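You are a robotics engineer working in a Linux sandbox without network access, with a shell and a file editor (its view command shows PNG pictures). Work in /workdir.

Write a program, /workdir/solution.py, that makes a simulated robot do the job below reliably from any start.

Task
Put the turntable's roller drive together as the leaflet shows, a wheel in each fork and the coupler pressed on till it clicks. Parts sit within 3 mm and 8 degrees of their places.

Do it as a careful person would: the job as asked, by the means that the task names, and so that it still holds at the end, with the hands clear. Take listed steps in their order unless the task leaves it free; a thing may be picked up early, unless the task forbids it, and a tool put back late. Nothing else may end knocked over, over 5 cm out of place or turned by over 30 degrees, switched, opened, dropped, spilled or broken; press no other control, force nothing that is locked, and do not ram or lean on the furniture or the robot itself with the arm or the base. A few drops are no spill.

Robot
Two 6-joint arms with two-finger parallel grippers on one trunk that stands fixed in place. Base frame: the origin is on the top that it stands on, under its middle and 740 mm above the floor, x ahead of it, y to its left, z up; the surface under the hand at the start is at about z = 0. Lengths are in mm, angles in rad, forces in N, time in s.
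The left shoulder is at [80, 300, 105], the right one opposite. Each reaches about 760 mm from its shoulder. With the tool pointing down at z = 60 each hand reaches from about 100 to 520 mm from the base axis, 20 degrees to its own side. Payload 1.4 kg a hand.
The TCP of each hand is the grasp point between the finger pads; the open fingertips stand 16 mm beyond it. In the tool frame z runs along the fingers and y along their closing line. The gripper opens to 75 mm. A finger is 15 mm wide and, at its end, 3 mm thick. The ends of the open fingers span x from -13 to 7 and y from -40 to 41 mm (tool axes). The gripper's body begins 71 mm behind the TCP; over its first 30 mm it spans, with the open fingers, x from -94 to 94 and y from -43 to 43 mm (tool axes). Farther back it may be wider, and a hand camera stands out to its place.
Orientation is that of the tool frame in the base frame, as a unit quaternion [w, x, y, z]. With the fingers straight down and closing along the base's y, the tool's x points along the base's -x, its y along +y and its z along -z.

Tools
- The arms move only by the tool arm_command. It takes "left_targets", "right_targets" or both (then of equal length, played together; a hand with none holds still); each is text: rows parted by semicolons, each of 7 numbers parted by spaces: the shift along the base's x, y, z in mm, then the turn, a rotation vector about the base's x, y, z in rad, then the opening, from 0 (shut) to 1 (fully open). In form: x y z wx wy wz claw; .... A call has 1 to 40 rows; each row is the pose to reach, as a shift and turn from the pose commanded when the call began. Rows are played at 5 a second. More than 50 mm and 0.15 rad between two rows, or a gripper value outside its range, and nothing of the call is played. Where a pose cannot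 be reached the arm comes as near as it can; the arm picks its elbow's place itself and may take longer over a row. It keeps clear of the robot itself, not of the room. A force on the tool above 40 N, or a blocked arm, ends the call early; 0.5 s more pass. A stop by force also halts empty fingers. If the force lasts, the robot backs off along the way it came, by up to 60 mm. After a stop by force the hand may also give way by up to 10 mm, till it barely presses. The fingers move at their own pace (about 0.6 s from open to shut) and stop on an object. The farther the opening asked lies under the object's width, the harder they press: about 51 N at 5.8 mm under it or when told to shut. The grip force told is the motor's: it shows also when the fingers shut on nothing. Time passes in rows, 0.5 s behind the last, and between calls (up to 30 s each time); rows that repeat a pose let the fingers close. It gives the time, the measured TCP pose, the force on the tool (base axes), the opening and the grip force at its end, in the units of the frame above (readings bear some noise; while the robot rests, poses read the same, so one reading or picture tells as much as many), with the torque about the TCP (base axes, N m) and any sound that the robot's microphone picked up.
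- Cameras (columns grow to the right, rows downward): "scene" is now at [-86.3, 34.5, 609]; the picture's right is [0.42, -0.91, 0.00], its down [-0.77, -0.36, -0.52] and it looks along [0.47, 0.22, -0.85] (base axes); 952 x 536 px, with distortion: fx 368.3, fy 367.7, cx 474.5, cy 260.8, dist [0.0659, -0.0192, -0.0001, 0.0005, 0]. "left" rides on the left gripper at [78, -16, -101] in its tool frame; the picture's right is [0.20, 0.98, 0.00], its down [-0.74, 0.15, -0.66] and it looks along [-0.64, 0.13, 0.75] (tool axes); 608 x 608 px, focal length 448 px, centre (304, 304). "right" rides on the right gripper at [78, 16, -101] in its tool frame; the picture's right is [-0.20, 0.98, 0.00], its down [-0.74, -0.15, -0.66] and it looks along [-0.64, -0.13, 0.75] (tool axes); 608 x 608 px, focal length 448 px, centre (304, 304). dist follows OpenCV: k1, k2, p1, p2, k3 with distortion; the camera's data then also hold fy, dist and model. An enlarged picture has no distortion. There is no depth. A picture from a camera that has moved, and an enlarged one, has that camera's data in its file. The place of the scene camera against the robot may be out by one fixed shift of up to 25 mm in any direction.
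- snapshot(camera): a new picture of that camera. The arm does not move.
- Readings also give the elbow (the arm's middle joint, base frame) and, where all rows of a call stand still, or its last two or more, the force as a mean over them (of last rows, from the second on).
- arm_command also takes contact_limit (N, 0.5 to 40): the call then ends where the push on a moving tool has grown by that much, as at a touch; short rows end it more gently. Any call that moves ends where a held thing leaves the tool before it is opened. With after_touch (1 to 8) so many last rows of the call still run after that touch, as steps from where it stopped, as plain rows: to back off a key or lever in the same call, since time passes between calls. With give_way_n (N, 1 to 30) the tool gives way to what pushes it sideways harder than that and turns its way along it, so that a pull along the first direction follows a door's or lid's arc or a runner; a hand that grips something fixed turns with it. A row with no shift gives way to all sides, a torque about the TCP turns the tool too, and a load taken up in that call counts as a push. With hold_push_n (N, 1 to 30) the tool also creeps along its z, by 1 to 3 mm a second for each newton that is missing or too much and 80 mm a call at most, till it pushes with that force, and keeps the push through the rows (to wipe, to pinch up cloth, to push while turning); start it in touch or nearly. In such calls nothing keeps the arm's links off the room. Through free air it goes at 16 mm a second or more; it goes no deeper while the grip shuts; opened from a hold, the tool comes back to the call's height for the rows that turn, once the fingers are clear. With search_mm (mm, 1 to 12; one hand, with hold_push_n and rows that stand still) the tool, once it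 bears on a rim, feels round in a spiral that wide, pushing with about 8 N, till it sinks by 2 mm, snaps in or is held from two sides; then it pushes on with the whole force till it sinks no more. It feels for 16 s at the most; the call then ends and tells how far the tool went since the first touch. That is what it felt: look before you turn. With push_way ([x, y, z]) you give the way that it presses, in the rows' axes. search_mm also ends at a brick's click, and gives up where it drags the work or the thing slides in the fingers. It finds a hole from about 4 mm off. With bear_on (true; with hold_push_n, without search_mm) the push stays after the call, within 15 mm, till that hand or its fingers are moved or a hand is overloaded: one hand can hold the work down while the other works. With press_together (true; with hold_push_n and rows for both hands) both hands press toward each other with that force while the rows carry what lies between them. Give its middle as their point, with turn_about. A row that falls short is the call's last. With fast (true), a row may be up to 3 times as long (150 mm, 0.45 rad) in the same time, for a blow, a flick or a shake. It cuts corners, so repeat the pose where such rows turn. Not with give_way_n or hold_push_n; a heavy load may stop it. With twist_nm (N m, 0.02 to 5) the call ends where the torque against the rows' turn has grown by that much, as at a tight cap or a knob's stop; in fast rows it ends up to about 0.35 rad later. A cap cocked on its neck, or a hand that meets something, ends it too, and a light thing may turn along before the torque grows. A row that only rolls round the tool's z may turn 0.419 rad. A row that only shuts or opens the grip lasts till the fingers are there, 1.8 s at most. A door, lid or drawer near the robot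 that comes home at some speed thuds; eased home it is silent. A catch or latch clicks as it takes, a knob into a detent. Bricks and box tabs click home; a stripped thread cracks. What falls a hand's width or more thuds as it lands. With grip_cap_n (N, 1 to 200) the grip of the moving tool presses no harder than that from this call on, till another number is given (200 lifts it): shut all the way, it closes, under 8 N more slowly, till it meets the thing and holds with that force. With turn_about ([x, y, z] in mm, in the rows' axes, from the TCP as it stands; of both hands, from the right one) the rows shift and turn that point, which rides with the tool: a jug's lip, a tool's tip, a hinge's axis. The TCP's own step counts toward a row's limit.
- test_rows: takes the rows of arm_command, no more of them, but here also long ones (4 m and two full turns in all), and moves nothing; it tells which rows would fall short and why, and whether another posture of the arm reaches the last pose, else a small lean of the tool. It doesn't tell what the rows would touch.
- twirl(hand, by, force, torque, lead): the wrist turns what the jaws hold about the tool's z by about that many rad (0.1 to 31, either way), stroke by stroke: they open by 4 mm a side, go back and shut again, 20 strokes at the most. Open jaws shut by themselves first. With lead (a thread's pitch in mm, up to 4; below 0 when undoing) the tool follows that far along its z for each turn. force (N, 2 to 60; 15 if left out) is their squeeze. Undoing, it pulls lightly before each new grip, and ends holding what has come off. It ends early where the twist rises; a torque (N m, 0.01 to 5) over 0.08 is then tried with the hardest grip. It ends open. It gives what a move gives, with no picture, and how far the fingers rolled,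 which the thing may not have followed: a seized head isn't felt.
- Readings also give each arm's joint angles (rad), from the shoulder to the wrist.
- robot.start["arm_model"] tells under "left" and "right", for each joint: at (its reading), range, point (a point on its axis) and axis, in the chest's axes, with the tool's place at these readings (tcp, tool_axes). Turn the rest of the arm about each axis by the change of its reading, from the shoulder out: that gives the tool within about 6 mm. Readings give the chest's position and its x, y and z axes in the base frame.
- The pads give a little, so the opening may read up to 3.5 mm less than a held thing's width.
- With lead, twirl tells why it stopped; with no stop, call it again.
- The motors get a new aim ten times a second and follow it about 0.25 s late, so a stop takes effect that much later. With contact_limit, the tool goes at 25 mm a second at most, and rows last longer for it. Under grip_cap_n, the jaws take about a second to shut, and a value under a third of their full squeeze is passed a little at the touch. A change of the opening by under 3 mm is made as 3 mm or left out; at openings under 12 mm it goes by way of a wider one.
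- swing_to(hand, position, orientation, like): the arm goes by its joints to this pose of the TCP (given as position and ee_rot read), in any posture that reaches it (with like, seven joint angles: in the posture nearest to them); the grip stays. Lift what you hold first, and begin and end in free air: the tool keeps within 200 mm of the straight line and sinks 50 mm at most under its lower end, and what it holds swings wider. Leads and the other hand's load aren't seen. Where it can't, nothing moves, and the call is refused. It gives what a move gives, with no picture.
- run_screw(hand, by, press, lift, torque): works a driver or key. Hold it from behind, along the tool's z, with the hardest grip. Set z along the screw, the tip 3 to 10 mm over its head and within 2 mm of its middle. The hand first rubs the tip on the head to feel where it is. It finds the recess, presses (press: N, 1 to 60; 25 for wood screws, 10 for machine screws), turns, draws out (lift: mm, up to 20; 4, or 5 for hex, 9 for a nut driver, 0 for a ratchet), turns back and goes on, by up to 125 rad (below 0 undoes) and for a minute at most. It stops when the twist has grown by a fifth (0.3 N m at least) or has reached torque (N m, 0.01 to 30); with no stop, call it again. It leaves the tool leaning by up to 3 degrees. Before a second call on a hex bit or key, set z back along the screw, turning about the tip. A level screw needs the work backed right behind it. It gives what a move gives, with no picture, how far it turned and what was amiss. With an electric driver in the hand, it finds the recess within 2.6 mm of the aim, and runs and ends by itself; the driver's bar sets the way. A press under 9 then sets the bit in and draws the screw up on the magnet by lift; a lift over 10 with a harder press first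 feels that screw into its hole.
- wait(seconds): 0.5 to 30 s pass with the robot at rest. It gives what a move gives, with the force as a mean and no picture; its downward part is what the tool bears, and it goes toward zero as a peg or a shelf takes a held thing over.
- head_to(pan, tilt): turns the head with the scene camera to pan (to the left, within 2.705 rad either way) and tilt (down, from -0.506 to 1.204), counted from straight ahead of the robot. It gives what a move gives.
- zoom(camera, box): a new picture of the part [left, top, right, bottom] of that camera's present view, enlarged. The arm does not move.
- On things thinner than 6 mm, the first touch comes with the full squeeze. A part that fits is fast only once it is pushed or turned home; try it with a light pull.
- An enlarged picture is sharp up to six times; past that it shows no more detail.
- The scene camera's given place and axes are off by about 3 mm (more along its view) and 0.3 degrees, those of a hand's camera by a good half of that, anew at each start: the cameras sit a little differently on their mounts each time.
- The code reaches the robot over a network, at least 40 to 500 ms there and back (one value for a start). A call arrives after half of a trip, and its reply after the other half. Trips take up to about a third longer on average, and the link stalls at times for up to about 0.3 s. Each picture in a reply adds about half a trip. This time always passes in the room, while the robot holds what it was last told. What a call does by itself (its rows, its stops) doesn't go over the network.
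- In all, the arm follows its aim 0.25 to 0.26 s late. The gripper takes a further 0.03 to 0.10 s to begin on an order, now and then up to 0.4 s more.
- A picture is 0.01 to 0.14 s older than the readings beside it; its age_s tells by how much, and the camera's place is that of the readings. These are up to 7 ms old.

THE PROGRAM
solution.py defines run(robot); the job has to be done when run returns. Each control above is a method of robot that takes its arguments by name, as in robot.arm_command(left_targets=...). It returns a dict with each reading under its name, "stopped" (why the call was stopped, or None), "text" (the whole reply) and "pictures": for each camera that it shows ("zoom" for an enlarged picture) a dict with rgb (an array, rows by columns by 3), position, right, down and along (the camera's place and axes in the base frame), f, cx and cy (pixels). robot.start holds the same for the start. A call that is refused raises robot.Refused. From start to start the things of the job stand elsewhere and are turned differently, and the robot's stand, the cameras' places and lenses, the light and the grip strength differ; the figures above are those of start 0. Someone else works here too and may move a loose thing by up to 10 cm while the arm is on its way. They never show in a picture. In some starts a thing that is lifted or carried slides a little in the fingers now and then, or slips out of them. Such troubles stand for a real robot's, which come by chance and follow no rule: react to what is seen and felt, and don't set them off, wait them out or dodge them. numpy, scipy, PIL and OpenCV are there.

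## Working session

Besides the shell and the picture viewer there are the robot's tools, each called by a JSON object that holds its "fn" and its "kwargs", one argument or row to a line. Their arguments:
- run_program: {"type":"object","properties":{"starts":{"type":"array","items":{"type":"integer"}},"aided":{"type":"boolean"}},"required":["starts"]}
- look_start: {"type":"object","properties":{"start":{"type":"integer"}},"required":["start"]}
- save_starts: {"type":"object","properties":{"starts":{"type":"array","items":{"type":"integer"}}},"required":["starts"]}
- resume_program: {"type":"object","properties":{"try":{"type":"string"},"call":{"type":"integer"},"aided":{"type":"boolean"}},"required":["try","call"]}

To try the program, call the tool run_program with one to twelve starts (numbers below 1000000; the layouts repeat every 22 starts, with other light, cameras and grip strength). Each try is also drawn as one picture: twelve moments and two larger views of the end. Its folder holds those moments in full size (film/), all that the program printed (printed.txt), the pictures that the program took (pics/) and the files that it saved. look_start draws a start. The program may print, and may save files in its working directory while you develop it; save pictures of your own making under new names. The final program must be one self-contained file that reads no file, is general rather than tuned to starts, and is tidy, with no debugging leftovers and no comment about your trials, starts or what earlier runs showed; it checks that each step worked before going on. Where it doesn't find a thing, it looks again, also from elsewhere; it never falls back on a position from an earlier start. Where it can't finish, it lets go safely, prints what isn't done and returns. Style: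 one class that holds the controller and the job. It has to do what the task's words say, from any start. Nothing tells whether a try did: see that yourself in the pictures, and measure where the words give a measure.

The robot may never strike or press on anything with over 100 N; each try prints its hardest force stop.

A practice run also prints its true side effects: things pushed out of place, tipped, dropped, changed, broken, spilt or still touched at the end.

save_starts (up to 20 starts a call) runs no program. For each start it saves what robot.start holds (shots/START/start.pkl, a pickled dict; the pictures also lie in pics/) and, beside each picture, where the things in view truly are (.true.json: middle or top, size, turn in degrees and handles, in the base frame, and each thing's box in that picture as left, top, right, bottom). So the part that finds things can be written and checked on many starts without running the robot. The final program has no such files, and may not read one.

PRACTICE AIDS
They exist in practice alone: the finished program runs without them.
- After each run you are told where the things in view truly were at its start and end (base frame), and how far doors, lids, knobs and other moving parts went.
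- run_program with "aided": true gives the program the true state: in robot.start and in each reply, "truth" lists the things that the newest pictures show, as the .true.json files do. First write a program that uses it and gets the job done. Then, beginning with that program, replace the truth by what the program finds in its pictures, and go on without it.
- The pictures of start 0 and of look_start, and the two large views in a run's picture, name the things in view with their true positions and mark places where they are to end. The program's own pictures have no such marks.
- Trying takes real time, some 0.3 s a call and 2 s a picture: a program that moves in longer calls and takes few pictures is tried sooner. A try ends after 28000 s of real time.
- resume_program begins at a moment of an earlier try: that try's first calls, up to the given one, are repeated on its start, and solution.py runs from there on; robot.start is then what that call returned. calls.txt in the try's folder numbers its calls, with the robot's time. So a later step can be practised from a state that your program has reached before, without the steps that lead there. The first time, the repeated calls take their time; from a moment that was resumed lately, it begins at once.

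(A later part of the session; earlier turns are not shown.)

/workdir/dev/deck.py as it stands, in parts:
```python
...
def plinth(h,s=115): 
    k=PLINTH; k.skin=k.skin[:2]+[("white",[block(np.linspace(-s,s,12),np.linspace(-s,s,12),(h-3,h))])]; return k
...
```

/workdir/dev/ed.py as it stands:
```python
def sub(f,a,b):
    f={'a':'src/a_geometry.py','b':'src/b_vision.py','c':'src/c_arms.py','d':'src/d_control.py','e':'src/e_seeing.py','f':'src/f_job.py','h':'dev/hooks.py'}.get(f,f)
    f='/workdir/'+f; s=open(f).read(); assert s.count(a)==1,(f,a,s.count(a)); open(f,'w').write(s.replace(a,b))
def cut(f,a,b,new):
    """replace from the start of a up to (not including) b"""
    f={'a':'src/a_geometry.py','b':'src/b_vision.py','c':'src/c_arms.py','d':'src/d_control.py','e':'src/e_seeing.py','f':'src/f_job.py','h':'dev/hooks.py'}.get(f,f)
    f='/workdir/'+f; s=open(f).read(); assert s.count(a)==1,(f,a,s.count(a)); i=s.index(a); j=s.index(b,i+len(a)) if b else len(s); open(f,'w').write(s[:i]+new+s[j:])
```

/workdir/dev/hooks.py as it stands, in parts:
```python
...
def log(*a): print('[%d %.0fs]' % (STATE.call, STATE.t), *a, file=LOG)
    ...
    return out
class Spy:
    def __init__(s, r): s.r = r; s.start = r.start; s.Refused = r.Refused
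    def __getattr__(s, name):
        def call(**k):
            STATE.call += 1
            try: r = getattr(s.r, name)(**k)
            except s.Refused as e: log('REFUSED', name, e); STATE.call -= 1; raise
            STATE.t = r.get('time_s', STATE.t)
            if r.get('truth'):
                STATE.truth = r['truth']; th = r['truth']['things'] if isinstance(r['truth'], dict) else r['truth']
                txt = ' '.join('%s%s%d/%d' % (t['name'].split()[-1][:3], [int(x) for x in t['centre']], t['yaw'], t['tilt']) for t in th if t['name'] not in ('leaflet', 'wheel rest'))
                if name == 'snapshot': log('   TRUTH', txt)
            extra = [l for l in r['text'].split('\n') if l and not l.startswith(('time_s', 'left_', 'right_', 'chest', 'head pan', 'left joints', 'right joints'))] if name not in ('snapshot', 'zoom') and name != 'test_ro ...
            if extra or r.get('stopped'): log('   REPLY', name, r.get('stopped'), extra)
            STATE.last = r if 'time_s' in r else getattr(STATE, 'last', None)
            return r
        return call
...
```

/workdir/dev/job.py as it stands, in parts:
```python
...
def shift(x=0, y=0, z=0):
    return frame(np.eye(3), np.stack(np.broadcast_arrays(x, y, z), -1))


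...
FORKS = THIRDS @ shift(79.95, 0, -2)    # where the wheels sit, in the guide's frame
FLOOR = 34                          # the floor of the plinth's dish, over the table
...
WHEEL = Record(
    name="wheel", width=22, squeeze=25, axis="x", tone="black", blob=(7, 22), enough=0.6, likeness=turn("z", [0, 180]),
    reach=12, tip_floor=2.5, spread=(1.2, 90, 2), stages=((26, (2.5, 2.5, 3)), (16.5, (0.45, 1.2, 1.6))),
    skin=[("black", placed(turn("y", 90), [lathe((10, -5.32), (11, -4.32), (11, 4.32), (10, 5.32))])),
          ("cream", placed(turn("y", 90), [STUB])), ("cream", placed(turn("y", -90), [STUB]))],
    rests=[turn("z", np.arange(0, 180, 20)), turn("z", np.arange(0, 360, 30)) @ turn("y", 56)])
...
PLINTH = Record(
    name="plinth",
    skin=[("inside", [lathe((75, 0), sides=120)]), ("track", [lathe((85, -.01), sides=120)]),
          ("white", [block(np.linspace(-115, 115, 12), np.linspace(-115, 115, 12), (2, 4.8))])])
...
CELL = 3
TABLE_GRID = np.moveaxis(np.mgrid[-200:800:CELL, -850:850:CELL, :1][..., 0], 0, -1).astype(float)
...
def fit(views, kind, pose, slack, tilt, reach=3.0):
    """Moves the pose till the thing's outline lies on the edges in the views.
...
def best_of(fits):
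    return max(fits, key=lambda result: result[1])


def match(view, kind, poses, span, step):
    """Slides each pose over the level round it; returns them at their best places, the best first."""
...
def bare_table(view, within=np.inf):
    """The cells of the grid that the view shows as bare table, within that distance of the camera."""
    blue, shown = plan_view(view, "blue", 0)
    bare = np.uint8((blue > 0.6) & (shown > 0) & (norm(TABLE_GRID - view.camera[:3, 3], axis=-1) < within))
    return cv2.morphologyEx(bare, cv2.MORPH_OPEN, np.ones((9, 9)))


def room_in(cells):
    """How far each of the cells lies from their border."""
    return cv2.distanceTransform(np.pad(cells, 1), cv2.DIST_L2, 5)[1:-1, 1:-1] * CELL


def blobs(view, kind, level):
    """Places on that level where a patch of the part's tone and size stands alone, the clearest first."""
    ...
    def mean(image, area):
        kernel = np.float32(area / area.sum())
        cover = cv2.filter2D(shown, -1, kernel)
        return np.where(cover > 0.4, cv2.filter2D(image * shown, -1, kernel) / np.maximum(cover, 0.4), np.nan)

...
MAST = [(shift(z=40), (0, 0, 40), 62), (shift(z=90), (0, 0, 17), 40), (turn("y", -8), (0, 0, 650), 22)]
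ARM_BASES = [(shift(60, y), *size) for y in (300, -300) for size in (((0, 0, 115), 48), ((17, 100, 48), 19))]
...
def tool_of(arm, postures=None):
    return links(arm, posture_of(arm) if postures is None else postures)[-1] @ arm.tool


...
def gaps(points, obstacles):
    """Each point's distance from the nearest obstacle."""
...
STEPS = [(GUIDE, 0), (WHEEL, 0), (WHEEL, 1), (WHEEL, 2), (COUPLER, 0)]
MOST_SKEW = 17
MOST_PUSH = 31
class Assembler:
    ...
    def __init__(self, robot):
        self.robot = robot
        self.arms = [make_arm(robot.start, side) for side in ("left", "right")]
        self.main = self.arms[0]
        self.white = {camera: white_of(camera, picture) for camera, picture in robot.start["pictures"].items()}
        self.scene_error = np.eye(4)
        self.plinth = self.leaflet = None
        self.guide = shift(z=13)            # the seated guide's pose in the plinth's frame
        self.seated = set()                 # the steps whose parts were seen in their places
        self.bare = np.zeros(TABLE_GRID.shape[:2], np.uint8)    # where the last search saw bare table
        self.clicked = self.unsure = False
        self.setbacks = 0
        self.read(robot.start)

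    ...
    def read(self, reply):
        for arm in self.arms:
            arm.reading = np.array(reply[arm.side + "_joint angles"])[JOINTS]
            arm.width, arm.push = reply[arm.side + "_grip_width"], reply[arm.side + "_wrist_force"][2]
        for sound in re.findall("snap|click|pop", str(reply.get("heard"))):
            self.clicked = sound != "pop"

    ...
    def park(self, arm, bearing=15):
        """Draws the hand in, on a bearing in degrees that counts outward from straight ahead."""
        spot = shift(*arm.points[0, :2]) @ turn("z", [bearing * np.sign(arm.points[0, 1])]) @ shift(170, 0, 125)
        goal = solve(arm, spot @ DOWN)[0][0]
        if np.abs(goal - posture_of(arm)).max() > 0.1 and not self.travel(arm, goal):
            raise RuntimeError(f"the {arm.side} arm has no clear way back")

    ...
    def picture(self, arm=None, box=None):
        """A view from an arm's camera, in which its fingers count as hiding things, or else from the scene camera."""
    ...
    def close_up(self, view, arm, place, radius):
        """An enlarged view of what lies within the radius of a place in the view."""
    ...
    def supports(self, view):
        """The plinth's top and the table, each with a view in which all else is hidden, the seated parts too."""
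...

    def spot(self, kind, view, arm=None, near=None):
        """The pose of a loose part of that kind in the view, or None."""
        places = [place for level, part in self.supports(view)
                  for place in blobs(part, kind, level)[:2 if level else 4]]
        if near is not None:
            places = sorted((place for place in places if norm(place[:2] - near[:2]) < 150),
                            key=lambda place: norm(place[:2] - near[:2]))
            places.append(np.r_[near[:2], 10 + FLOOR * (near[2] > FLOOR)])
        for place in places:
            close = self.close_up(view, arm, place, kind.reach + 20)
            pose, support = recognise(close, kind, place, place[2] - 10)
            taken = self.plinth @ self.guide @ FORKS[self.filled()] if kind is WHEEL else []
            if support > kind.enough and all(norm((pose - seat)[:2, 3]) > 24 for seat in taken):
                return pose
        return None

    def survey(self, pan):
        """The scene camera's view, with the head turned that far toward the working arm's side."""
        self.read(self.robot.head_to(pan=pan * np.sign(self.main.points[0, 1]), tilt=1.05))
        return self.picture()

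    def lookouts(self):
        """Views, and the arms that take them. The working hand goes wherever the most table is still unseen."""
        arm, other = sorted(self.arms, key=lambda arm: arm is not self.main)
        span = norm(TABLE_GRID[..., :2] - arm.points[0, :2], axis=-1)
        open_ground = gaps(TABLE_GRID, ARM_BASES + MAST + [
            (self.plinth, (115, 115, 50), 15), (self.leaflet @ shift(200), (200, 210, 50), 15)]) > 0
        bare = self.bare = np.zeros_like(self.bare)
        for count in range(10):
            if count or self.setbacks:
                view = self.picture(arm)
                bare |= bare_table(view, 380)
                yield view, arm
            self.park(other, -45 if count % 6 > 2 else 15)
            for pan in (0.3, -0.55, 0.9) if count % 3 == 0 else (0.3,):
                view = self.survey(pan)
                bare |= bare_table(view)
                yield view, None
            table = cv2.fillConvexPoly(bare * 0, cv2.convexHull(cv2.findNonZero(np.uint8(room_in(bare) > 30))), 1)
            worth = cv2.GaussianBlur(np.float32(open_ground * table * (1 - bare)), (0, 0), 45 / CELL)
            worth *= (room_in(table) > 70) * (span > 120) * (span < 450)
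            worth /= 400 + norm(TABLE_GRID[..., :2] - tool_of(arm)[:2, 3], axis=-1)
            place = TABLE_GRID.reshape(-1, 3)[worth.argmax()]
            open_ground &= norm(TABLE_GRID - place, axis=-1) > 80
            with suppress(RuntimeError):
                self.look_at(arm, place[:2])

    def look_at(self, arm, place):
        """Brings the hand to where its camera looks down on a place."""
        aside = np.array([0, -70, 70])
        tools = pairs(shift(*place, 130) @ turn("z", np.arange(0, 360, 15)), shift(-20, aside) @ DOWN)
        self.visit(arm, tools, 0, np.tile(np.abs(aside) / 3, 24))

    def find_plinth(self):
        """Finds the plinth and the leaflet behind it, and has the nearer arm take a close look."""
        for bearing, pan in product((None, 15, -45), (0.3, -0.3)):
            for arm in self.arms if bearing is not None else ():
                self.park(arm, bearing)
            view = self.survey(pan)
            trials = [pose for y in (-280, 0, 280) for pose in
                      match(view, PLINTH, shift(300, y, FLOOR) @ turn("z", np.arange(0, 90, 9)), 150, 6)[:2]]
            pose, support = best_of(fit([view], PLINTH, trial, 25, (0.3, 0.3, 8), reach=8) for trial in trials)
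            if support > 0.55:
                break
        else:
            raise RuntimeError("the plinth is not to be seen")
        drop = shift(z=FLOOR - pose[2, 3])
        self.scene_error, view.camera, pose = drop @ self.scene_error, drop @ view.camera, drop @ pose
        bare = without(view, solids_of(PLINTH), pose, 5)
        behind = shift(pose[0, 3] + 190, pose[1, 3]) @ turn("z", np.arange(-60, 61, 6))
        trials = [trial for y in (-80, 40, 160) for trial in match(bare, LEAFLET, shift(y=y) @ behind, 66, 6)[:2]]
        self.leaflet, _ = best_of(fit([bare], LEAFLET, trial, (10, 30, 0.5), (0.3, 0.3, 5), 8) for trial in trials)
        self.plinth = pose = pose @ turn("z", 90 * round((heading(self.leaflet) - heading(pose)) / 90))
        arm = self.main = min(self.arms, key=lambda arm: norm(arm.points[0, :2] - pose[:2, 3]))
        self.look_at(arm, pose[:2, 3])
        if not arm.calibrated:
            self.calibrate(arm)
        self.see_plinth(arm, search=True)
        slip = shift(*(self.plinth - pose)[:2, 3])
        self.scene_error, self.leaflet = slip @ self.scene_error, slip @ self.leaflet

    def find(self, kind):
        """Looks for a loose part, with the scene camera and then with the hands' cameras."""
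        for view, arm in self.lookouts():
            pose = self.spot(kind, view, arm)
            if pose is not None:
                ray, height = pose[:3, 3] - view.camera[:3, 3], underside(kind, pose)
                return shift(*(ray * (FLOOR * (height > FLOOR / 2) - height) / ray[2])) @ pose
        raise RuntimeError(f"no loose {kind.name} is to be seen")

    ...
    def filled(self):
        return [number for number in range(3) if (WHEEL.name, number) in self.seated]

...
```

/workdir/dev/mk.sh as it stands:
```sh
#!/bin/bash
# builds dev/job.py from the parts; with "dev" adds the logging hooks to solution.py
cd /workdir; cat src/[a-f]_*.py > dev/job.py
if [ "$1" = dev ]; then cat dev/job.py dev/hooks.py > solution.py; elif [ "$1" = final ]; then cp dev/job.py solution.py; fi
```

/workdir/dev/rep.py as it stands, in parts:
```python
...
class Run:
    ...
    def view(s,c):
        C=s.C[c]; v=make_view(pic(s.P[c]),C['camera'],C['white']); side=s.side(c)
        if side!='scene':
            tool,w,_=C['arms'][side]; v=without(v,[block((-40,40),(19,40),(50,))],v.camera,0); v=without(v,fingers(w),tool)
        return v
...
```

View /workdir/dev/a.png

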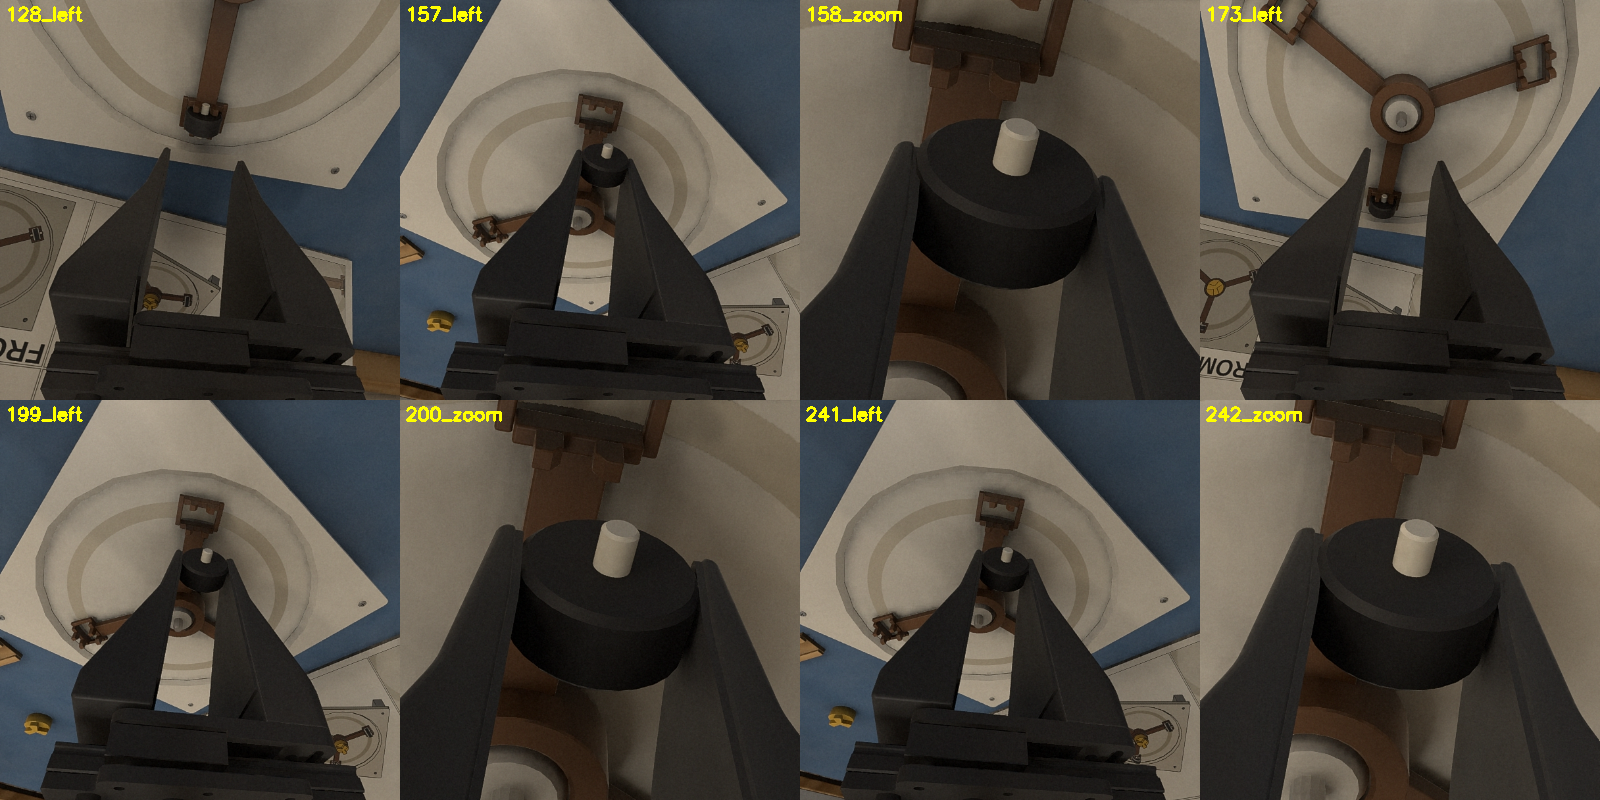

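```bash
cd /workdir && . dev/env && rm -rf dev/src_034 && cp -r src dev/src_034 && cat > dev/t_pl.py <<'E'
from rep import *
import time
rng=np.random.default_rng(0); out=[]
for run in sorted(os.path.basename(d) for d in glob.glob('/workdir/runs/033_*')):
    R=Run(run); row=[]
    for c in R.P:
        if 'scene' in R.P[c] and R.C[c]['plinth'] is not None:
            v=R.view(c); P=R.C[c]['plinth']
            res=[]
            for off in (0,rng.uniform(30,100)):
                a=rng.uniform(0,6.28); B=shift(off*np.cos(a),off*np.sin(a))@P; t=time.time()
                trial=match(v,PLINTH,B[None],110,5)[0]
                pose,s=fit([v],PLINTH,trial,(10,10,3),(.3,.3,4),reach=8)
                res+=[s,norm((pose-P)[:2,3])]
            out.append(res+[time.time()-t]); row.append('%.2f/%.0f'%tuple(res[:2]))
    print(run,' '.join(row[:14]))
o=np.array(out); print(len(o),'time',o[:,4].mean())
for th in (.35,.4,.45,.5,.55,.6):
    print(th,'false alarms',((o[:,0]>th)&(o[:,1]>15)).sum(),'seen',((o[:,2]>th)&(o[:,3]<15)).mean().round(2))
print('max discrepancy when support>.5',np.sort(o[o[:,0]>.5,1])[-12:])
E
python dev/t_pl.py
```

```text
033_start125 0.84/0 0.86/2 0.82/2 0.86/2 0.89/2 0.82/3 0.96/2 0.69/2 0.75/2 0.64/3 0.61/1
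033_start132 0.77/0 0.79/4 0.75/3 0.75/5 0.70/3 0.78/6 0.81/2 0.65/3 0.58/11
033_start133 0.86/0 0.81/3 0.81/2 0.76/5 0.73/8 0.66/3 0.72/6 0.61/2 0.86/3 0.64/1 0.65/5 0.60/2 0.88/1 0.87/3
033_start135 0.89/0 0.92/2 0.88/1 0.81/8 0.42/8 0.41/9 0.90/8 0.86/6 0.71/8 0.64/6
033_start136 0.84/0 0.86/1 0.85/1 1.00/0 0.78/9 0.88/5 0.68/1 0.63/4 0.91/4 0.89/4 0.91/4
033_start137 0.87/0 0.87/5 0.81/4 0.76/3 0.81/7 0.88/7 0.89/10 0.90/8 0.72/3 0.67/7
033_start139 0.72/0 0.74/2 0.76/1 0.71/3 0.76/2 0.76/4 0.58/2 0.55/8
033_start140 0.83/0 0.84/2 0.85/1 0.77/4 0.72/6 0.76/3 0.75/5 0.84/1 0.65/3 0.57/2
033_start141 0.84/0 0.84/4 0.86/4 0.93/1 0.73/2 0.74/7 0.74/2 0.76/2 0.69/4 0.82/4 0.67/5 0.65/3
033_start142 0.87/1 0.76/7 0.76/9 0.77/7 0.87/4 0.90/4 0.90/5 0.91/4 0.66/4 0.89/6 0.89/6 0.89/7 0.88/6 0.89/8
033_start143 0.84/0 0.84/1 0.82/1 0.96/0 0.74/4 0.82/11 0.63/9 0.66/5
033_start144 0.82/1 0.69/4 0.78/2 0.88/1 0.72/6 0.65/5 0.69/8 0.68/6 0.59/5 0.66/8 0.79/6 0.79/5 0.69/6 0.66/5
225 time 0.05101205084058973
0.35 false alarms 0 seen 0.96
0.4 false alarms 0 seen 0.94
0.45 false alarms 0 seen 0.93
0.5 false alarms 0 seen 0.9
0.55 false alarms 0 seen 0.88
0.6 false alarms 0 seen 0.84
max discrepancy when support>.5 [ 7.91  8.06  8.27  8.37  8.45  8.57  8.65  9.47  9.91 10.49 10.61 11.27]
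```

```bash
cd /workdir && . dev/env && python - <<'E'
from ed import *
cut('e','    def spot(self','    def survey(self','''    def spot(self, kind, view, arm=None, near=None):
        """The pose of a loose part of that kind in the view, or None.

        What is only half made out, or what the scene camera keeps reporting in vain, is noted as a hint."""
        places = [place for level, part in self.supports(view)
                  for place in blobs(part, kind, level)[:2 if level else 4]]
        if near is not None:
            places = sorted((place for place in places if norm(place[:2] - near[:2]) < 150),
                            key=lambda place: norm(place[:2] - near[:2]))
            places.append(np.r_[near[:2], 10 + FLOOR * (near[2] > FLOOR)])
        taken = self.plinth @ self.guide @ FORKS[self.filled()] if kind is WHEEL else []
        for place in places:
            close = self.close_up(view, arm, place, kind.reach + 20)
            pose, support = recognise(close, kind, place, place[2] - 10)
            if support < HINT or any(norm((pose - seat)[:2, 3]) < 24 for seat in taken):
                continue
            if support > kind.enough and (arm or sum(norm((pose - old)[:2, 3]) < 15 for old in self.sightings) < 2):
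                self.sightings += [] if arm else [pose]
                return pose
            self.hints.append((support, pose[:3, 3]))
        return None

''')
cut('e','    def lookouts(self','    def look_at(self','''    def watch_plinth(self, view):
        """Checks that the scene camera does not show the plinth away from where the hand measured it."""
        trial = match(view, PLINTH, self.plinth[None], 110, 5)[0]
        pose, support = fit([view], PLINTH, trial, (10, 10, 3), (0.3, 0.3, 4), reach=8)
        if support > 0.45 and norm((pose - self.plinth)[:2, 3]) > 16:
            self.plinth = None
            raise RuntimeError("the plinth has been moved")

    def lookouts(self):
        """Views, and the arms that take them.

        The working hand goes by turns to the best hint and to wherever the most table is still unseen."""
        arm, other = sorted(self.arms, key=lambda arm: arm is not self.main)
        span = norm(TABLE_GRID[..., :2] - arm.points[0, :2], axis=-1)
        open_ground = gaps(TABLE_GRID, ARM_BASES + MAST + [
            (self.plinth, (115, 115, 50), 15), (self.leaflet @ shift(200), (200, 210, 50), 15)]) > 0
        bare = self.bare = np.zeros_like(self.bare)
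        self.hints, visited = [], []
        for count in range(12):
            if count or self.setbacks:
                view = self.picture(arm)
                bare |= bare_table(view, 380)
                yield view, arm
            self.park(other, -45 if count % 6 > 2 else 15)
            for pan in (0.3, -0.55, 0.9) if count % 3 == 0 else (0.3,):
                view = self.survey(pan)
                self.watch_plinth(view)
                bare |= bare_table(view)
                yield view, None
            table = cv2.fillConvexPoly(bare * 0, cv2.convexHull(cv2.findNonZero(np.uint8(room_in(bare) > 30))), 1)
            worth = cv2.GaussianBlur(np.float32(open_ground * table * (1 - bare)), (0, 0), 45 / CELL)
            worth *= (room_in(table) > 70) * (span > 120) * (span < 450)
            worth /= 400 + norm(TABLE_GRID[..., :2] - tool_of(arm)[:2, 3], axis=-1)
            hints = [hint for hint in self.hints if all(norm((hint[1] - place)[:2]) > 30 for place in visited)]
            place = best_of(hints)[0] if hints and count % 2 == 0 else TABLE_GRID.reshape(-1, 3)[worth.argmax()]
            visited.append(place)
            open_ground &= norm(TABLE_GRID - place, axis=-1) > 80
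            with suppress(RuntimeError):
                self.look_at(arm, place[:2])

''')
sub('e','self.hints.append((support, pose[:3, 3]))','self.hints.append((pose[:3, 3], support))')
sub('e','all(norm((hint[1] - place)[:2]) > 30','all(norm((hint[0] - place)[:2]) > 30')
sub('e','''close look."""
        for bearing''','''close look."""
        self.scene_error = np.eye(4)
        for bearing''')
sub('e','''drop = shift(z=FLOOR - pose[2, 3])
        self.scene_error, view.camera, pose = drop @ self.scene_error, drop @ view.camera, drop @ pose''','''drop = self.scene_error = shift(z=FLOOR - pose[2, 3])
        view.camera, pose = drop @ view.camera, drop @ pose''')
sub('e','''        raise RuntimeError(f"no loose''','''        self.sightings = []
        raise RuntimeError(f"no loose''')
sub('d','''        self.clicked = self.unsure = False''','''        self.hints = []                     # places that are worth a closer look, each with its support
        self.sightings = []                 # where the scene camera has reported the part of the present step
        self.clicked = self.unsure = False''')
sub('f','''                self.setbacks = 0
''','''                self.setbacks, self.sightings = 0, []
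''')
sub('c','MOST_SKEW = 17','HINT = 0.3\nMOST_SKEW = 17')
sub('h','''class Spy:''','''_recognise = recognise
def recognise(view, kind, place, level):
    pose, support = _recognise(view, kind, place, level); log('   REC', kind.name, '%.2f' % support, pose[:3, 3].round(0)); return pose, support
class Spy:''')
E
dev/mk.sh dev && python -m py_compile solution.py && cat dev/sum.sh && awk 'length>120' dev/job.py
```

```text
#!/bin/bash
# sum.sh NNN : short summary of each try of that run
for d in /workdir/runs/$1_*; do echo "== $(basename $d)"; grep -E "TROUBLE|NOT ALLOWED|REFUSED|REPLY|SINKS.*False|PRESSED False|Error|END|set_down|pick right.*XXX" $d/log.txt | grep -v "heard: snap" | cut -c1-170; echo "   seated: $(grep -c SEATED $d/log.txt) looks: $(grep -c look_at $d/log.txt) eases: $(grep -c ' ease ' $d/log.txt) last: $(grep TRUTH $d/log.txt | tail -1 | cut -c1-200)"; doneTraceback (most recent call last):
  File "<stdin>", line 83, in <module>
  File "/workdir/dev/ed.py", line 3, in sub
    f='/workdir/'+f; s=open(f).read(); assert s.count(a)==1,(f,a,s.count(a)); open(f,'w').write(s.replace(a,b))
                                              ^^^^^^^^^^^^^
AssertionError: ('/workdir/src/c_arms.py', 'MOST_SKEW = 17', 0)
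```

{"fn": "run_program", "kwargs": {
  "starts": [2216,2217,2221,2200,2202,155,2223,2210],
  "aided": true
}}

```text
start 2216: the program crashed; ended at 17 s after 18 calls; force stops 0; side effects: none; picture: runs/038_start2216/film.png
truly, at the start (base frame, mm): turntable plinth middle [302.0, 268.0, 30.0], turned -83.0 degrees; roller guide middle [305.0, 518.0, 8.0], turned -161.0 degrees; turntable wheel middle [330.0, 44.0, 11.0], turned 139.0 degrees; turntable wheel middle [167.0, 101.0, 11.0], turned 62.0 degrees; turntable wheel middle [421.0, -19.0, 11.0], turned -147.0 degrees; drive coupler middle [353.0, -52.0, 9.0], turned 131.0 degrees; leaflet middle [593.0, 285.0, 133.0], turned -92.0 degrees; wheel rest middle [229.0, 14.0, 4.0], turned -109.0 degrees
truly, at the end (base frame, mm): turntable plinth middle [302.0, 268.0, 30.0], turned -83.0 degrees; roller guide middle [305.0, 518.0, 8.0], turned -161.0 degrees; turntable wheel middle [330.0, 44.0, 11.0], turned 139.0 degrees; turntable wheel middle [167.0, 101.0, 11.0], turned 62.0 degrees; turntable wheel middle [421.0, -19.0, 11.0], turned -147.0 degrees; drive coupler middle [353.0, -52.0, 9.0], turned 131.0 degrees; wheel rest middle [229.0, 14.0, 4.0], turned -109.0 degrees; leaflet middle [593.0, 285.0, 133.0], turned -92.0 degrees
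Traceback (most recent call last):
  File "solution.py", line 1435, in run
    try: job.run()
         ~~~~~~~^^
  File "solution.py", line 1294, in run
    if self.setbacks > 7 or self.next_step():
                            ~~~~~~~~~~~~~~^^
  File "solution.py", line 1280, in next_step
    self.fetch(kind, self.seats(kind, number))
    ~~~~~~~~~~^^^^^^^^^^^^^^^^^^^^^^^^^^^^^^^^
  File "solution.py", line 1369, in g
    try: r = f(self, *a, **k)
             ~^^^^^^^^^^^^^^^
  File "solution.py", line 1141, in fetch
    pose = self.find(kind)
  File "solution.py", line 1369, in g
    try: r = f(self, *a, **k)
             ~^^^^^^^^^^^^^^^
  File "solution.py", line 964, in find
    pose = self.spot(kind, view, arm)
  File "solution.py", line 873, in spot
    if support < HINT or any(norm((pose - seat)[:2, 3]) < 24 for seat in taken):
                 ^^^^
NameError: name 'HINT' is not defined

start 2217: the program crashed; ended at 21 s after 18 calls; force stops 0; side effects: none; picture: runs/038_start2217/film.png
truly, at the start (base frame, mm): turntable plinth middle [341.0, 122.0, 30.0], turned 88.0 degrees; roller guide middle [305.0, 420.0, 8.0], turned 79.0 degrees; turntable wheel middle [148.0, -137.0, 11.0], turned 109.0 degrees; turntable wheel middle [342.0, -150.0, 11.0], turned -173.0 degrees; turntable wheel middle [227.0, -321.0, 11.0], turned 21.0 degrees; drive coupler middle [79.0, -43.0, 9.0], turned 95.0 degrees; wheel rest middle [232.0, -185.0, 4.0], turned -90.0 degrees; leaflet middle [595.0, 122.0, 133.0], turned -87.0 degrees
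truly, at the end (base frame, mm): turntable plinth middle [341.0, 122.0, 30.0], turned 88.0 degrees; roller guide middle [305.0, 420.0, 8.0], turned 79.0 degrees; turntable wheel middle [148.0, -137.0, 11.0], turned 109.0 degrees; turntable wheel middle [342.0, -150.0, 11.0], turned -173.0 degrees; turntable wheel middle [227.0, -321.0, 11.0], turned 21.0 degrees; drive coupler middle [79.0, -43.0, 9.0], turned 95.0 degrees; wheel rest middle [232.0, -185.0, 4.0], turned -90.0 degrees; leaflet middle [595.0, 122.0, 133.0], turned -87.0 degrees
Traceback (most recent call last):
  File "solution.py", line 1435, in run
    try: job.run()
         ~~~~~~~^^
  File "solution.py", line 1294, in run
    if self.setbacks > 7 or self.next_step():
                            ~~~~~~~~~~~~~~^^
  File "solution.py", line 1280, in next_step
    self.fetch(kind, self.seats(kind, number))
    ~~~~~~~~~~^^^^^^^^^^^^^^^^^^^^^^^^^^^^^^^^
  File "solution.py", line 1369, in g
    try: r = f(self, *a, **k)
             ~^^^^^^^^^^^^^^^
  File "solution.py", line 1141, in fetch
    pose = self.find(kind)
  File "solution.py", line 1369, in g
    try: r = f(self, *a, **k)
             ~^^^^^^^^^^^^^^^
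  File "solution.py", line 964, in find
    pose = self.spot(kind, view, arm)
  File "solution.py", line 873, in spot
    if support < HINT or any(norm((pose - seat)[:2, 3]) < 24 for seat in taken):
                 ^^^^
NameError: name 'HINT' is not defined

start 2221: the program crashed; ended at 19 s after 18 calls; force stops 0; side effects: none; picture: runs/038_start2221/film.png
truly, at the start (base frame, mm): turntable plinth middle [289.0, 331.0, 30.0], turned 92.0 degrees; roller guide middle [310.0, 643.0, 8.0], turned 97.0 degrees; turntable wheel middle [163.0, -15.0, 11.0], turned -128.0 degrees; turntable wheel middle [52.0, 158.0, 11.0], turned -38.0 degrees; turntable wheel middle [310.0, 166.0, 11.0], turned -76.0 degrees; drive coupler middle [136.0, 114.0, 9.0], turned 156.0 degrees; leaflet middle [554.0, 338.0, 133.0], turned -97.0 degrees; wheel rest middle [232.0, 15.0, 4.0], turned -90.0 degrees
truly, at the end (base frame, mm): turntable plinth middle [289.0, 331.0, 30.0], turned 92.0 degrees; roller guide middle [310.0, 643.0, 8.0], turned 97.0 degrees; turntable wheel middle [163.0, -15.0, 11.0], turned -128.0 degrees; turntable wheel middle [52.0, 158.0, 11.0], turned -38.0 degrees; turntable wheel middle [310.0, 166.0, 11.0], turned -76.0 degrees; drive coupler middle [136.0, 114.0, 9.0], turned 156.0 degrees; leaflet middle [554.0, 338.0, 133.0], turned -97.0 degrees; wheel rest middle [232.0, 15.0, 4.0], turned -90.0 degrees
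Traceback (most recent call last):
  File "solution.py", line 1435, in run
    try: job.run()
         ~~~~~~~^^
  File "solution.py", line 1294, in run
    if self.setbacks > 7 or self.next_step():
                            ~~~~~~~~~~~~~~^^
  File "solution.py", line 1280, in next_step
    self.fetch(kind, self.seats(kind, number))
    ~~~~~~~~~~^^^^^^^^^^^^^^^^^^^^^^^^^^^^^^^^
  File "solution.py", line 1369, in g
    try: r = f(self, *a, **k)
             ~^^^^^^^^^^^^^^^
  File "solution.py", line 1141, in fetch
    pose = self.find(kind)
  File "solution.py", line 1369, in g
    try: r = f(self, *a, **k)
             ~^^^^^^^^^^^^^^^
  File "solution.py", line 964, in find
    pose = self.spot(kind, view, arm)
  File "solution.py", line 873, in spot
    if support < HINT or any(norm((pose - seat)[:2, 3]) < 24 for seat in taken):
                 ^^^^
NameError: name 'HINT' is not defined

start 2200: the program crashed; ended at 18 s after 18 calls; force stops 0; side effects: none; picture: runs/038_start2200/film.png
truly, at the start (base frame, mm): turntable plinth middle [242.0, 268.0, 30.0], turned 91.0 degrees; roller guide middle [229.0, 569.0, 8.0], turned -133.0 degrees; turntable wheel middle [317.0, 15.0, 11.0], turned -171.0 degrees; turntable wheel middle [315.0, 70.0, 11.0], turned 103.0 degrees; turntable wheel middle [104.0, 40.0, 11.0], turned -72.0 degrees; drive coupler middle [-15.0, 126.0, 9.0], turned 73.0 degrees; leaflet middle [514.0, 340.0, 133.0], turned -100.0 degrees; wheel rest middle [182.0, -35.0, 4.0], turned -90.0 degrees
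truly, at the end (base frame, mm): turntable plinth middle [242.0, 268.0, 30.0], turned 91.0 degrees; roller guide middle [229.0, 569.0, 8.0], turned -133.0 degrees; turntable wheel middle [317.0, 15.0, 11.0], turned -171.0 degrees; turntable wheel middle [315.0, 70.0, 11.0], turned 103.0 degrees; turntable wheel middle [104.0, 40.0, 11.0], turned -72.0 degrees; drive coupler middle [-15.0, 126.0, 9.0], turned 73.0 degrees; leaflet middle [514.0, 340.0, 133.0], turned -100.0 degrees; wheel rest middle [182.0, -35.0, 4.0], turned -90.0 degrees
Traceback (most recent call last):
  File "solution.py", line 1435, in run
    try: job.run()
         ~~~~~~~^^
  File "solution.py", line 1294, in run
    if self.setbacks > 7 or self.next_step():
                            ~~~~~~~~~~~~~~^^
  File "solution.py", line 1280, in next_step
    self.fetch(kind, self.seats(kind, number))
    ~~~~~~~~~~^^^^^^^^^^^^^^^^^^^^^^^^^^^^^^^^
  File "solution.py", line 1369, in g
    try: r = f(self, *a, **k)
             ~^^^^^^^^^^^^^^^
  File "solution.py", line 1141, in fetch
    pose = self.find(kind)
  File "solution.py", line 1369, in g
    try: r = f(self, *a, **k)
             ~^^^^^^^^^^^^^^^
  File "solution.py", line 964, in find
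    pose = self.spot(kind, view, arm)
  File "solution.py", line 873, in spot
    if support < HINT or any(norm((pose - seat)[:2, 3]) < 24 for seat in taken):
                 ^^^^
NameError: name 'HINT' is not defined

start 2202: the program crashed; ended at 36 s after 24 calls; force stops 0; side effects: none; picture: runs/038_start2202/film.png
truly, at the start (base frame, mm): turntable plinth middle [265.0, -218.0, 30.0], turned 73.0 degrees; roller guide middle [221.0, 85.0, 8.0], turned -140.0 degrees; turntable wheel middle [362.0, -496.0, 11.0], turned -20.0 degrees; turntable wheel middle [317.0, -509.0, 11.0], turned 63.0 degrees; turntable wheel middle [94.0, -538.0, 11.0], turned 124.0 degrees; drive coupler middle [95.0, -428.0, 9.0], turned -171.0 degrees; wheel rest middle [232.0, -485.0, 4.0], turned -90.0 degrees; leaflet middle [575.0, -94.0, 133.0], turned -81.0 degrees
truly, at the end (base frame, mm): turntable plinth middle [265.0, -218.0, 30.0], turned 73.0 degrees; roller guide middle [221.0, 85.0, 8.0], turned -140.0 degrees; turntable wheel middle [362.0, -496.0, 11.0], turned -20.0 degrees; turntable wheel middle [317.0, -509.0, 11.0], turned 63.0 degrees; turntable wheel middle [94.0, -538.0, 11.0], turned 124.0 degrees; drive coupler middle [95.0, -428.0, 9.0], turned -171.0 degrees; wheel rest middle [232.0, -485.0, 4.0], turned -90.0 degrees; leaflet middle [575.0, -94.0, 133.0], turned -81.0 degrees
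Traceback (most recent call last):
  File "solution.py", line 1435, in run
    try: job.run()
         ~~~~~~~^^
  File "solution.py", line 1294, in run
    if self.setbacks > 7 or self.next_step():
                            ~~~~~~~~~~~~~~^^
  File "solution.py", line 1280, in next_step
    self.fetch(kind, self.seats(kind, number))
    ~~~~~~~~~~^^^^^^^^^^^^^^^^^^^^^^^^^^^^^^^^
  File "solution.py", line 1369, in g
    try: r = f(self, *a, **k)
             ~^^^^^^^^^^^^^^^
  File "solution.py", line 1141, in fetch
    pose = self.find(kind)
  File "solution.py", line 1369, in g
    try: r = f(self, *a, **k)
             ~^^^^^^^^^^^^^^^
  File "solution.py", line 964, in find
    pose = self.spot(kind, view, arm)
  File "solution.py", line 873, in spot
    if support < HINT or any(norm((pose - seat)[:2, 3]) < 24 for seat in taken):
                 ^^^^
NameError: name 'HINT' is not defined

start 155: the program crashed; ended at 23 s after 18 calls; force stops 0; side effects: none; picture: runs/038_start155/film.png
truly, at the start (base frame, mm): turntable plinth middle [323.0, 360.0, 30.0], turned -80.0 degrees; roller guide middle [353.0, 619.0, 8.0], turned 25.0 degrees; turntable wheel middle [308.0, 21.0, 11.0], turned 44.0 degrees; turntable wheel middle [206.0, 163.0, 11.0], turned -41.0 degrees; drive coupler middle [394.0, 78.0, 9.0], turned 179.0 degrees; wheel rest middle [232.0, 15.0, 4.0], turned -90.0 degrees
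truly, at the end (base frame, mm): turntable plinth middle [323.0, 360.0, 30.0], turned -80.0 degrees; roller guide middle [353.0, 619.0, 8.0], turned 25.0 degrees; turntable wheel middle [308.0, 21.0, 11.0], turned 44.0 degrees; turntable wheel middle [206.0, 163.0, 11.0], turned -41.0 degrees; drive coupler middle [394.0, 78.0, 9.0], turned 179.0 degrees; leaflet middle [589.0, 344.0, 133.0], turned -89.0 degrees; wheel rest middle [232.0, 15.0, 4.0], turned -90.0 degrees
Traceback (most recent call last):
  File "solution.py", line 1435, in run
    try: job.run()
         ~~~~~~~^^
  File "solution.py", line 1294, in run
    if self.setbacks > 7 or self.next_step():
                            ~~~~~~~~~~~~~~^^
  File "solution.py", line 1280, in next_step
    self.fetch(kind, self.seats(kind, number))
    ~~~~~~~~~~^^^^^^^^^^^^^^^^^^^^^^^^^^^^^^^^
  File "solution.py", line 1369, in g
    try: r = f(self, *a, **k)
             ~^^^^^^^^^^^^^^^
  File "solution.py", line 1141, in fetch
    pose = self.find(kind)
  File "solution.py", line 1369, in g
    try: r = f(self, *a, **k)
             ~^^^^^^^^^^^^^^^
  File "solution.py", line 964, in find
    pose = self.spot(kind, view, arm)
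  File "solution.py", line 873, in spot
    if support < HINT or any(norm((pose - seat)[:2, 3]) < 24 for seat in taken):
                 ^^^^
NameError: name 'HINT' is not defined

start 2223: the program crashed; ended at 23 s after 18 calls; force stops 0; side effects: none; picture: runs/038_start2223/film.png
truly, at the start (base frame, mm): turntable plinth middle [323.0, 360.0, 30.0], turned -80.0 degrees; roller guide middle [353.0, 619.0, 8.0], turned 25.0 degrees; turntable wheel middle [308.0, 21.0, 11.0], turned 44.0 degrees; turntable wheel middle [206.0, 163.0, 11.0], turned -41.0 degrees; drive coupler middle [394.0, 78.0, 9.0], turned 179.0 degrees; wheel rest middle [232.0, 15.0, 4.0], turned -90.0 degrees
truly, at the end (base frame, mm): turntable plinth middle [323.0, 360.0, 30.0], turned -80.0 degrees; roller guide middle [353.0, 619.0, 8.0], turned 25.0 degrees; turntable wheel middle [308.0, 21.0, 11.0], turned 44.0 degrees; turntable wheel middle [206.0, 163.0, 11.0], turned -41.0 degrees; drive coupler middle [394.0, 78.0, 9.0], turned 179.0 degrees; leaflet middle [589.0, 344.0, 133.0], turned -89.0 degrees; wheel rest middle [232.0, 15.0, 4.0], turned -90.0 degrees
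Traceback (most recent call last):
  File "solution.py", line 1435, in run
    try: job.run()
         ~~~~~~~^^
  File "solution.py", line 1294, in run
    if self.setbacks > 7 or self.next_step():
                            ~~~~~~~~~~~~~~^^
  File "solution.py", line 1280, in next_step
    self.fetch(kind, self.seats(kind, number))
    ~~~~~~~~~~^^^^^^^^^^^^^^^^^^^^^^^^^^^^^^^^
  File "solution.py", line 1369, in g
    try: r = f(self, *a, **k)
             ~^^^^^^^^^^^^^^^
  File "solution.py", line 1141, in fetch
    pose = self.find(kind)
  File "solution.py", line 1369, in g
    try: r = f(self, *a, **k)
             ~^^^^^^^^^^^^^^^
  File "solution.py", line 964, in find
    pose = self.spot(kind, view, arm)
  File "solution.py", line 873, in spot
    if support < HINT or any(norm((pose - seat)[:2, 3]) < 24 for seat in taken):
                 ^^^^
NameError: name 'HINT' is not defined

start 2210: the program crashed; ended at 41 s after 24 calls; force stops 0; side effects: none; picture: runs/038_start2210/film.png
truly, at the start (base frame, mm): turntable plinth middle [302.0, -223.0, 30.0], turned 140.0 degrees; roller guide middle [183.0, 51.0, 8.0], turned 65.0 degrees; turntable wheel middle [588.0, -367.0, 11.0], turned 175.0 degrees; turntable wheel middle [436.0, -321.0, 11.0], turned 177.0 degrees; turntable wheel middle [417.0, -569.0, 11.0], turned 100.0 degrees; drive coupler middle [648.0, -404.0, 9.0], turned 73.0 degrees; leaflet middle [570.0, -93.0, 133.0], turned -54.0 degrees; wheel rest middle [507.0, -462.0, 4.0], turned -45.0 degrees
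truly, at the end (base frame, mm): turntable plinth middle [302.0, -223.0, 30.0], turned 140.0 degrees; roller guide middle [183.0, 51.0, 8.0], turned 65.0 degrees; turntable wheel middle [436.0, -321.0, 11.0], turned 177.0 degrees; turntable wheel middle [417.0, -569.0, 11.0], turned 100.0 degrees; leaflet middle [570.0, -93.0, 133.0], turned -54.0 degrees; wheel rest middle [507.0, -462.0, 4.0], turned -45.0 degrees
Traceback (most recent call last):
  File "solution.py", line 1435, in run
    try: job.run()
         ~~~~~~~^^
  File "solution.py", line 1294, in run
    if self.setbacks > 7 or self.next_step():
                            ~~~~~~~~~~~~~~^^
  File "solution.py", line 1280, in next_step
    self.fetch(kind, self.seats(kind, number))
    ~~~~~~~~~~^^^^^^^^^^^^^^^^^^^^^^^^^^^^^^^^
  File "solution.py", line 1369, in g
    try: r = f(self, *a, **k)
             ~^^^^^^^^^^^^^^^
  File "solution.py", line 1141, in fetch
    pose = self.find(kind)
  File "solution.py", line 1369, in g
    try: r = f(self, *a, **k)
             ~^^^^^^^^^^^^^^^
  File "solution.py", line 964, in find
    pose = self.spot(kind, view, arm)
  File "solution.py", line 873, in spot
    if support < HINT or any(norm((pose - seat)[:2, 3]) < 24 for seat in taken):
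                 ^^^^
NameError: name 'HINT' is not defined
```

```bash
cd /workdir && . dev/env && python - <<'E'
from ed import *
sub('d','MOST_SKEW = 17','LEAST_HINT = 0.3\nMOST_SKEW = 17')
sub('e','support < HINT or','support < LEAST_HINT or')
sub('h','''class Spy:''','''_recognise = recognise
def recognise(view, kind, place, level):
    pose, support = _recognise(view, kind, place, level); log('   REC', kind.name, '%.2f' % support, pose[:3, 3].round(0)); return pose, support
class Spy:''')
E
cat > dev/lint.py <<'E'
import symtable,builtins,sys
src=open('/workdir/solution.py').read(); top=symtable.symtable(src,'s','exec')
known={s.get_name() for s in top.get_symbols() if s.is_assigned() or s.is_imported() or s.is_namespace()}|set(dir(builtins)); used=set()
def walk(t):
    for s in t.get_symbols():
        if s.is_referenced() and (s.is_global() or t is top): used.add(s.get_name())
    for c in t.get_children(): walk(c)
walk(top); print('undefined',used-known,'unused',known-used-set(dir(builtins)))
E
dev/mk.sh dev && python dev/lint.py && awk 'length>120' dev/job.py; diff -r dev/src_034 src | grep -c '^[<>]'; sed -n '/^STEPS/,/^class/p' src/d_control.py
```

```text
undefined set() unused {'run'}
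43
STEPS = [(GUIDE, 0), (WHEEL, 0), (WHEEL, 1), (WHEEL, 2), (COUPLER, 0)]
LEAST_HINT = 0.3
MOST_SKEW = 17
MOST_PUSH = 31


class Assembler:
```

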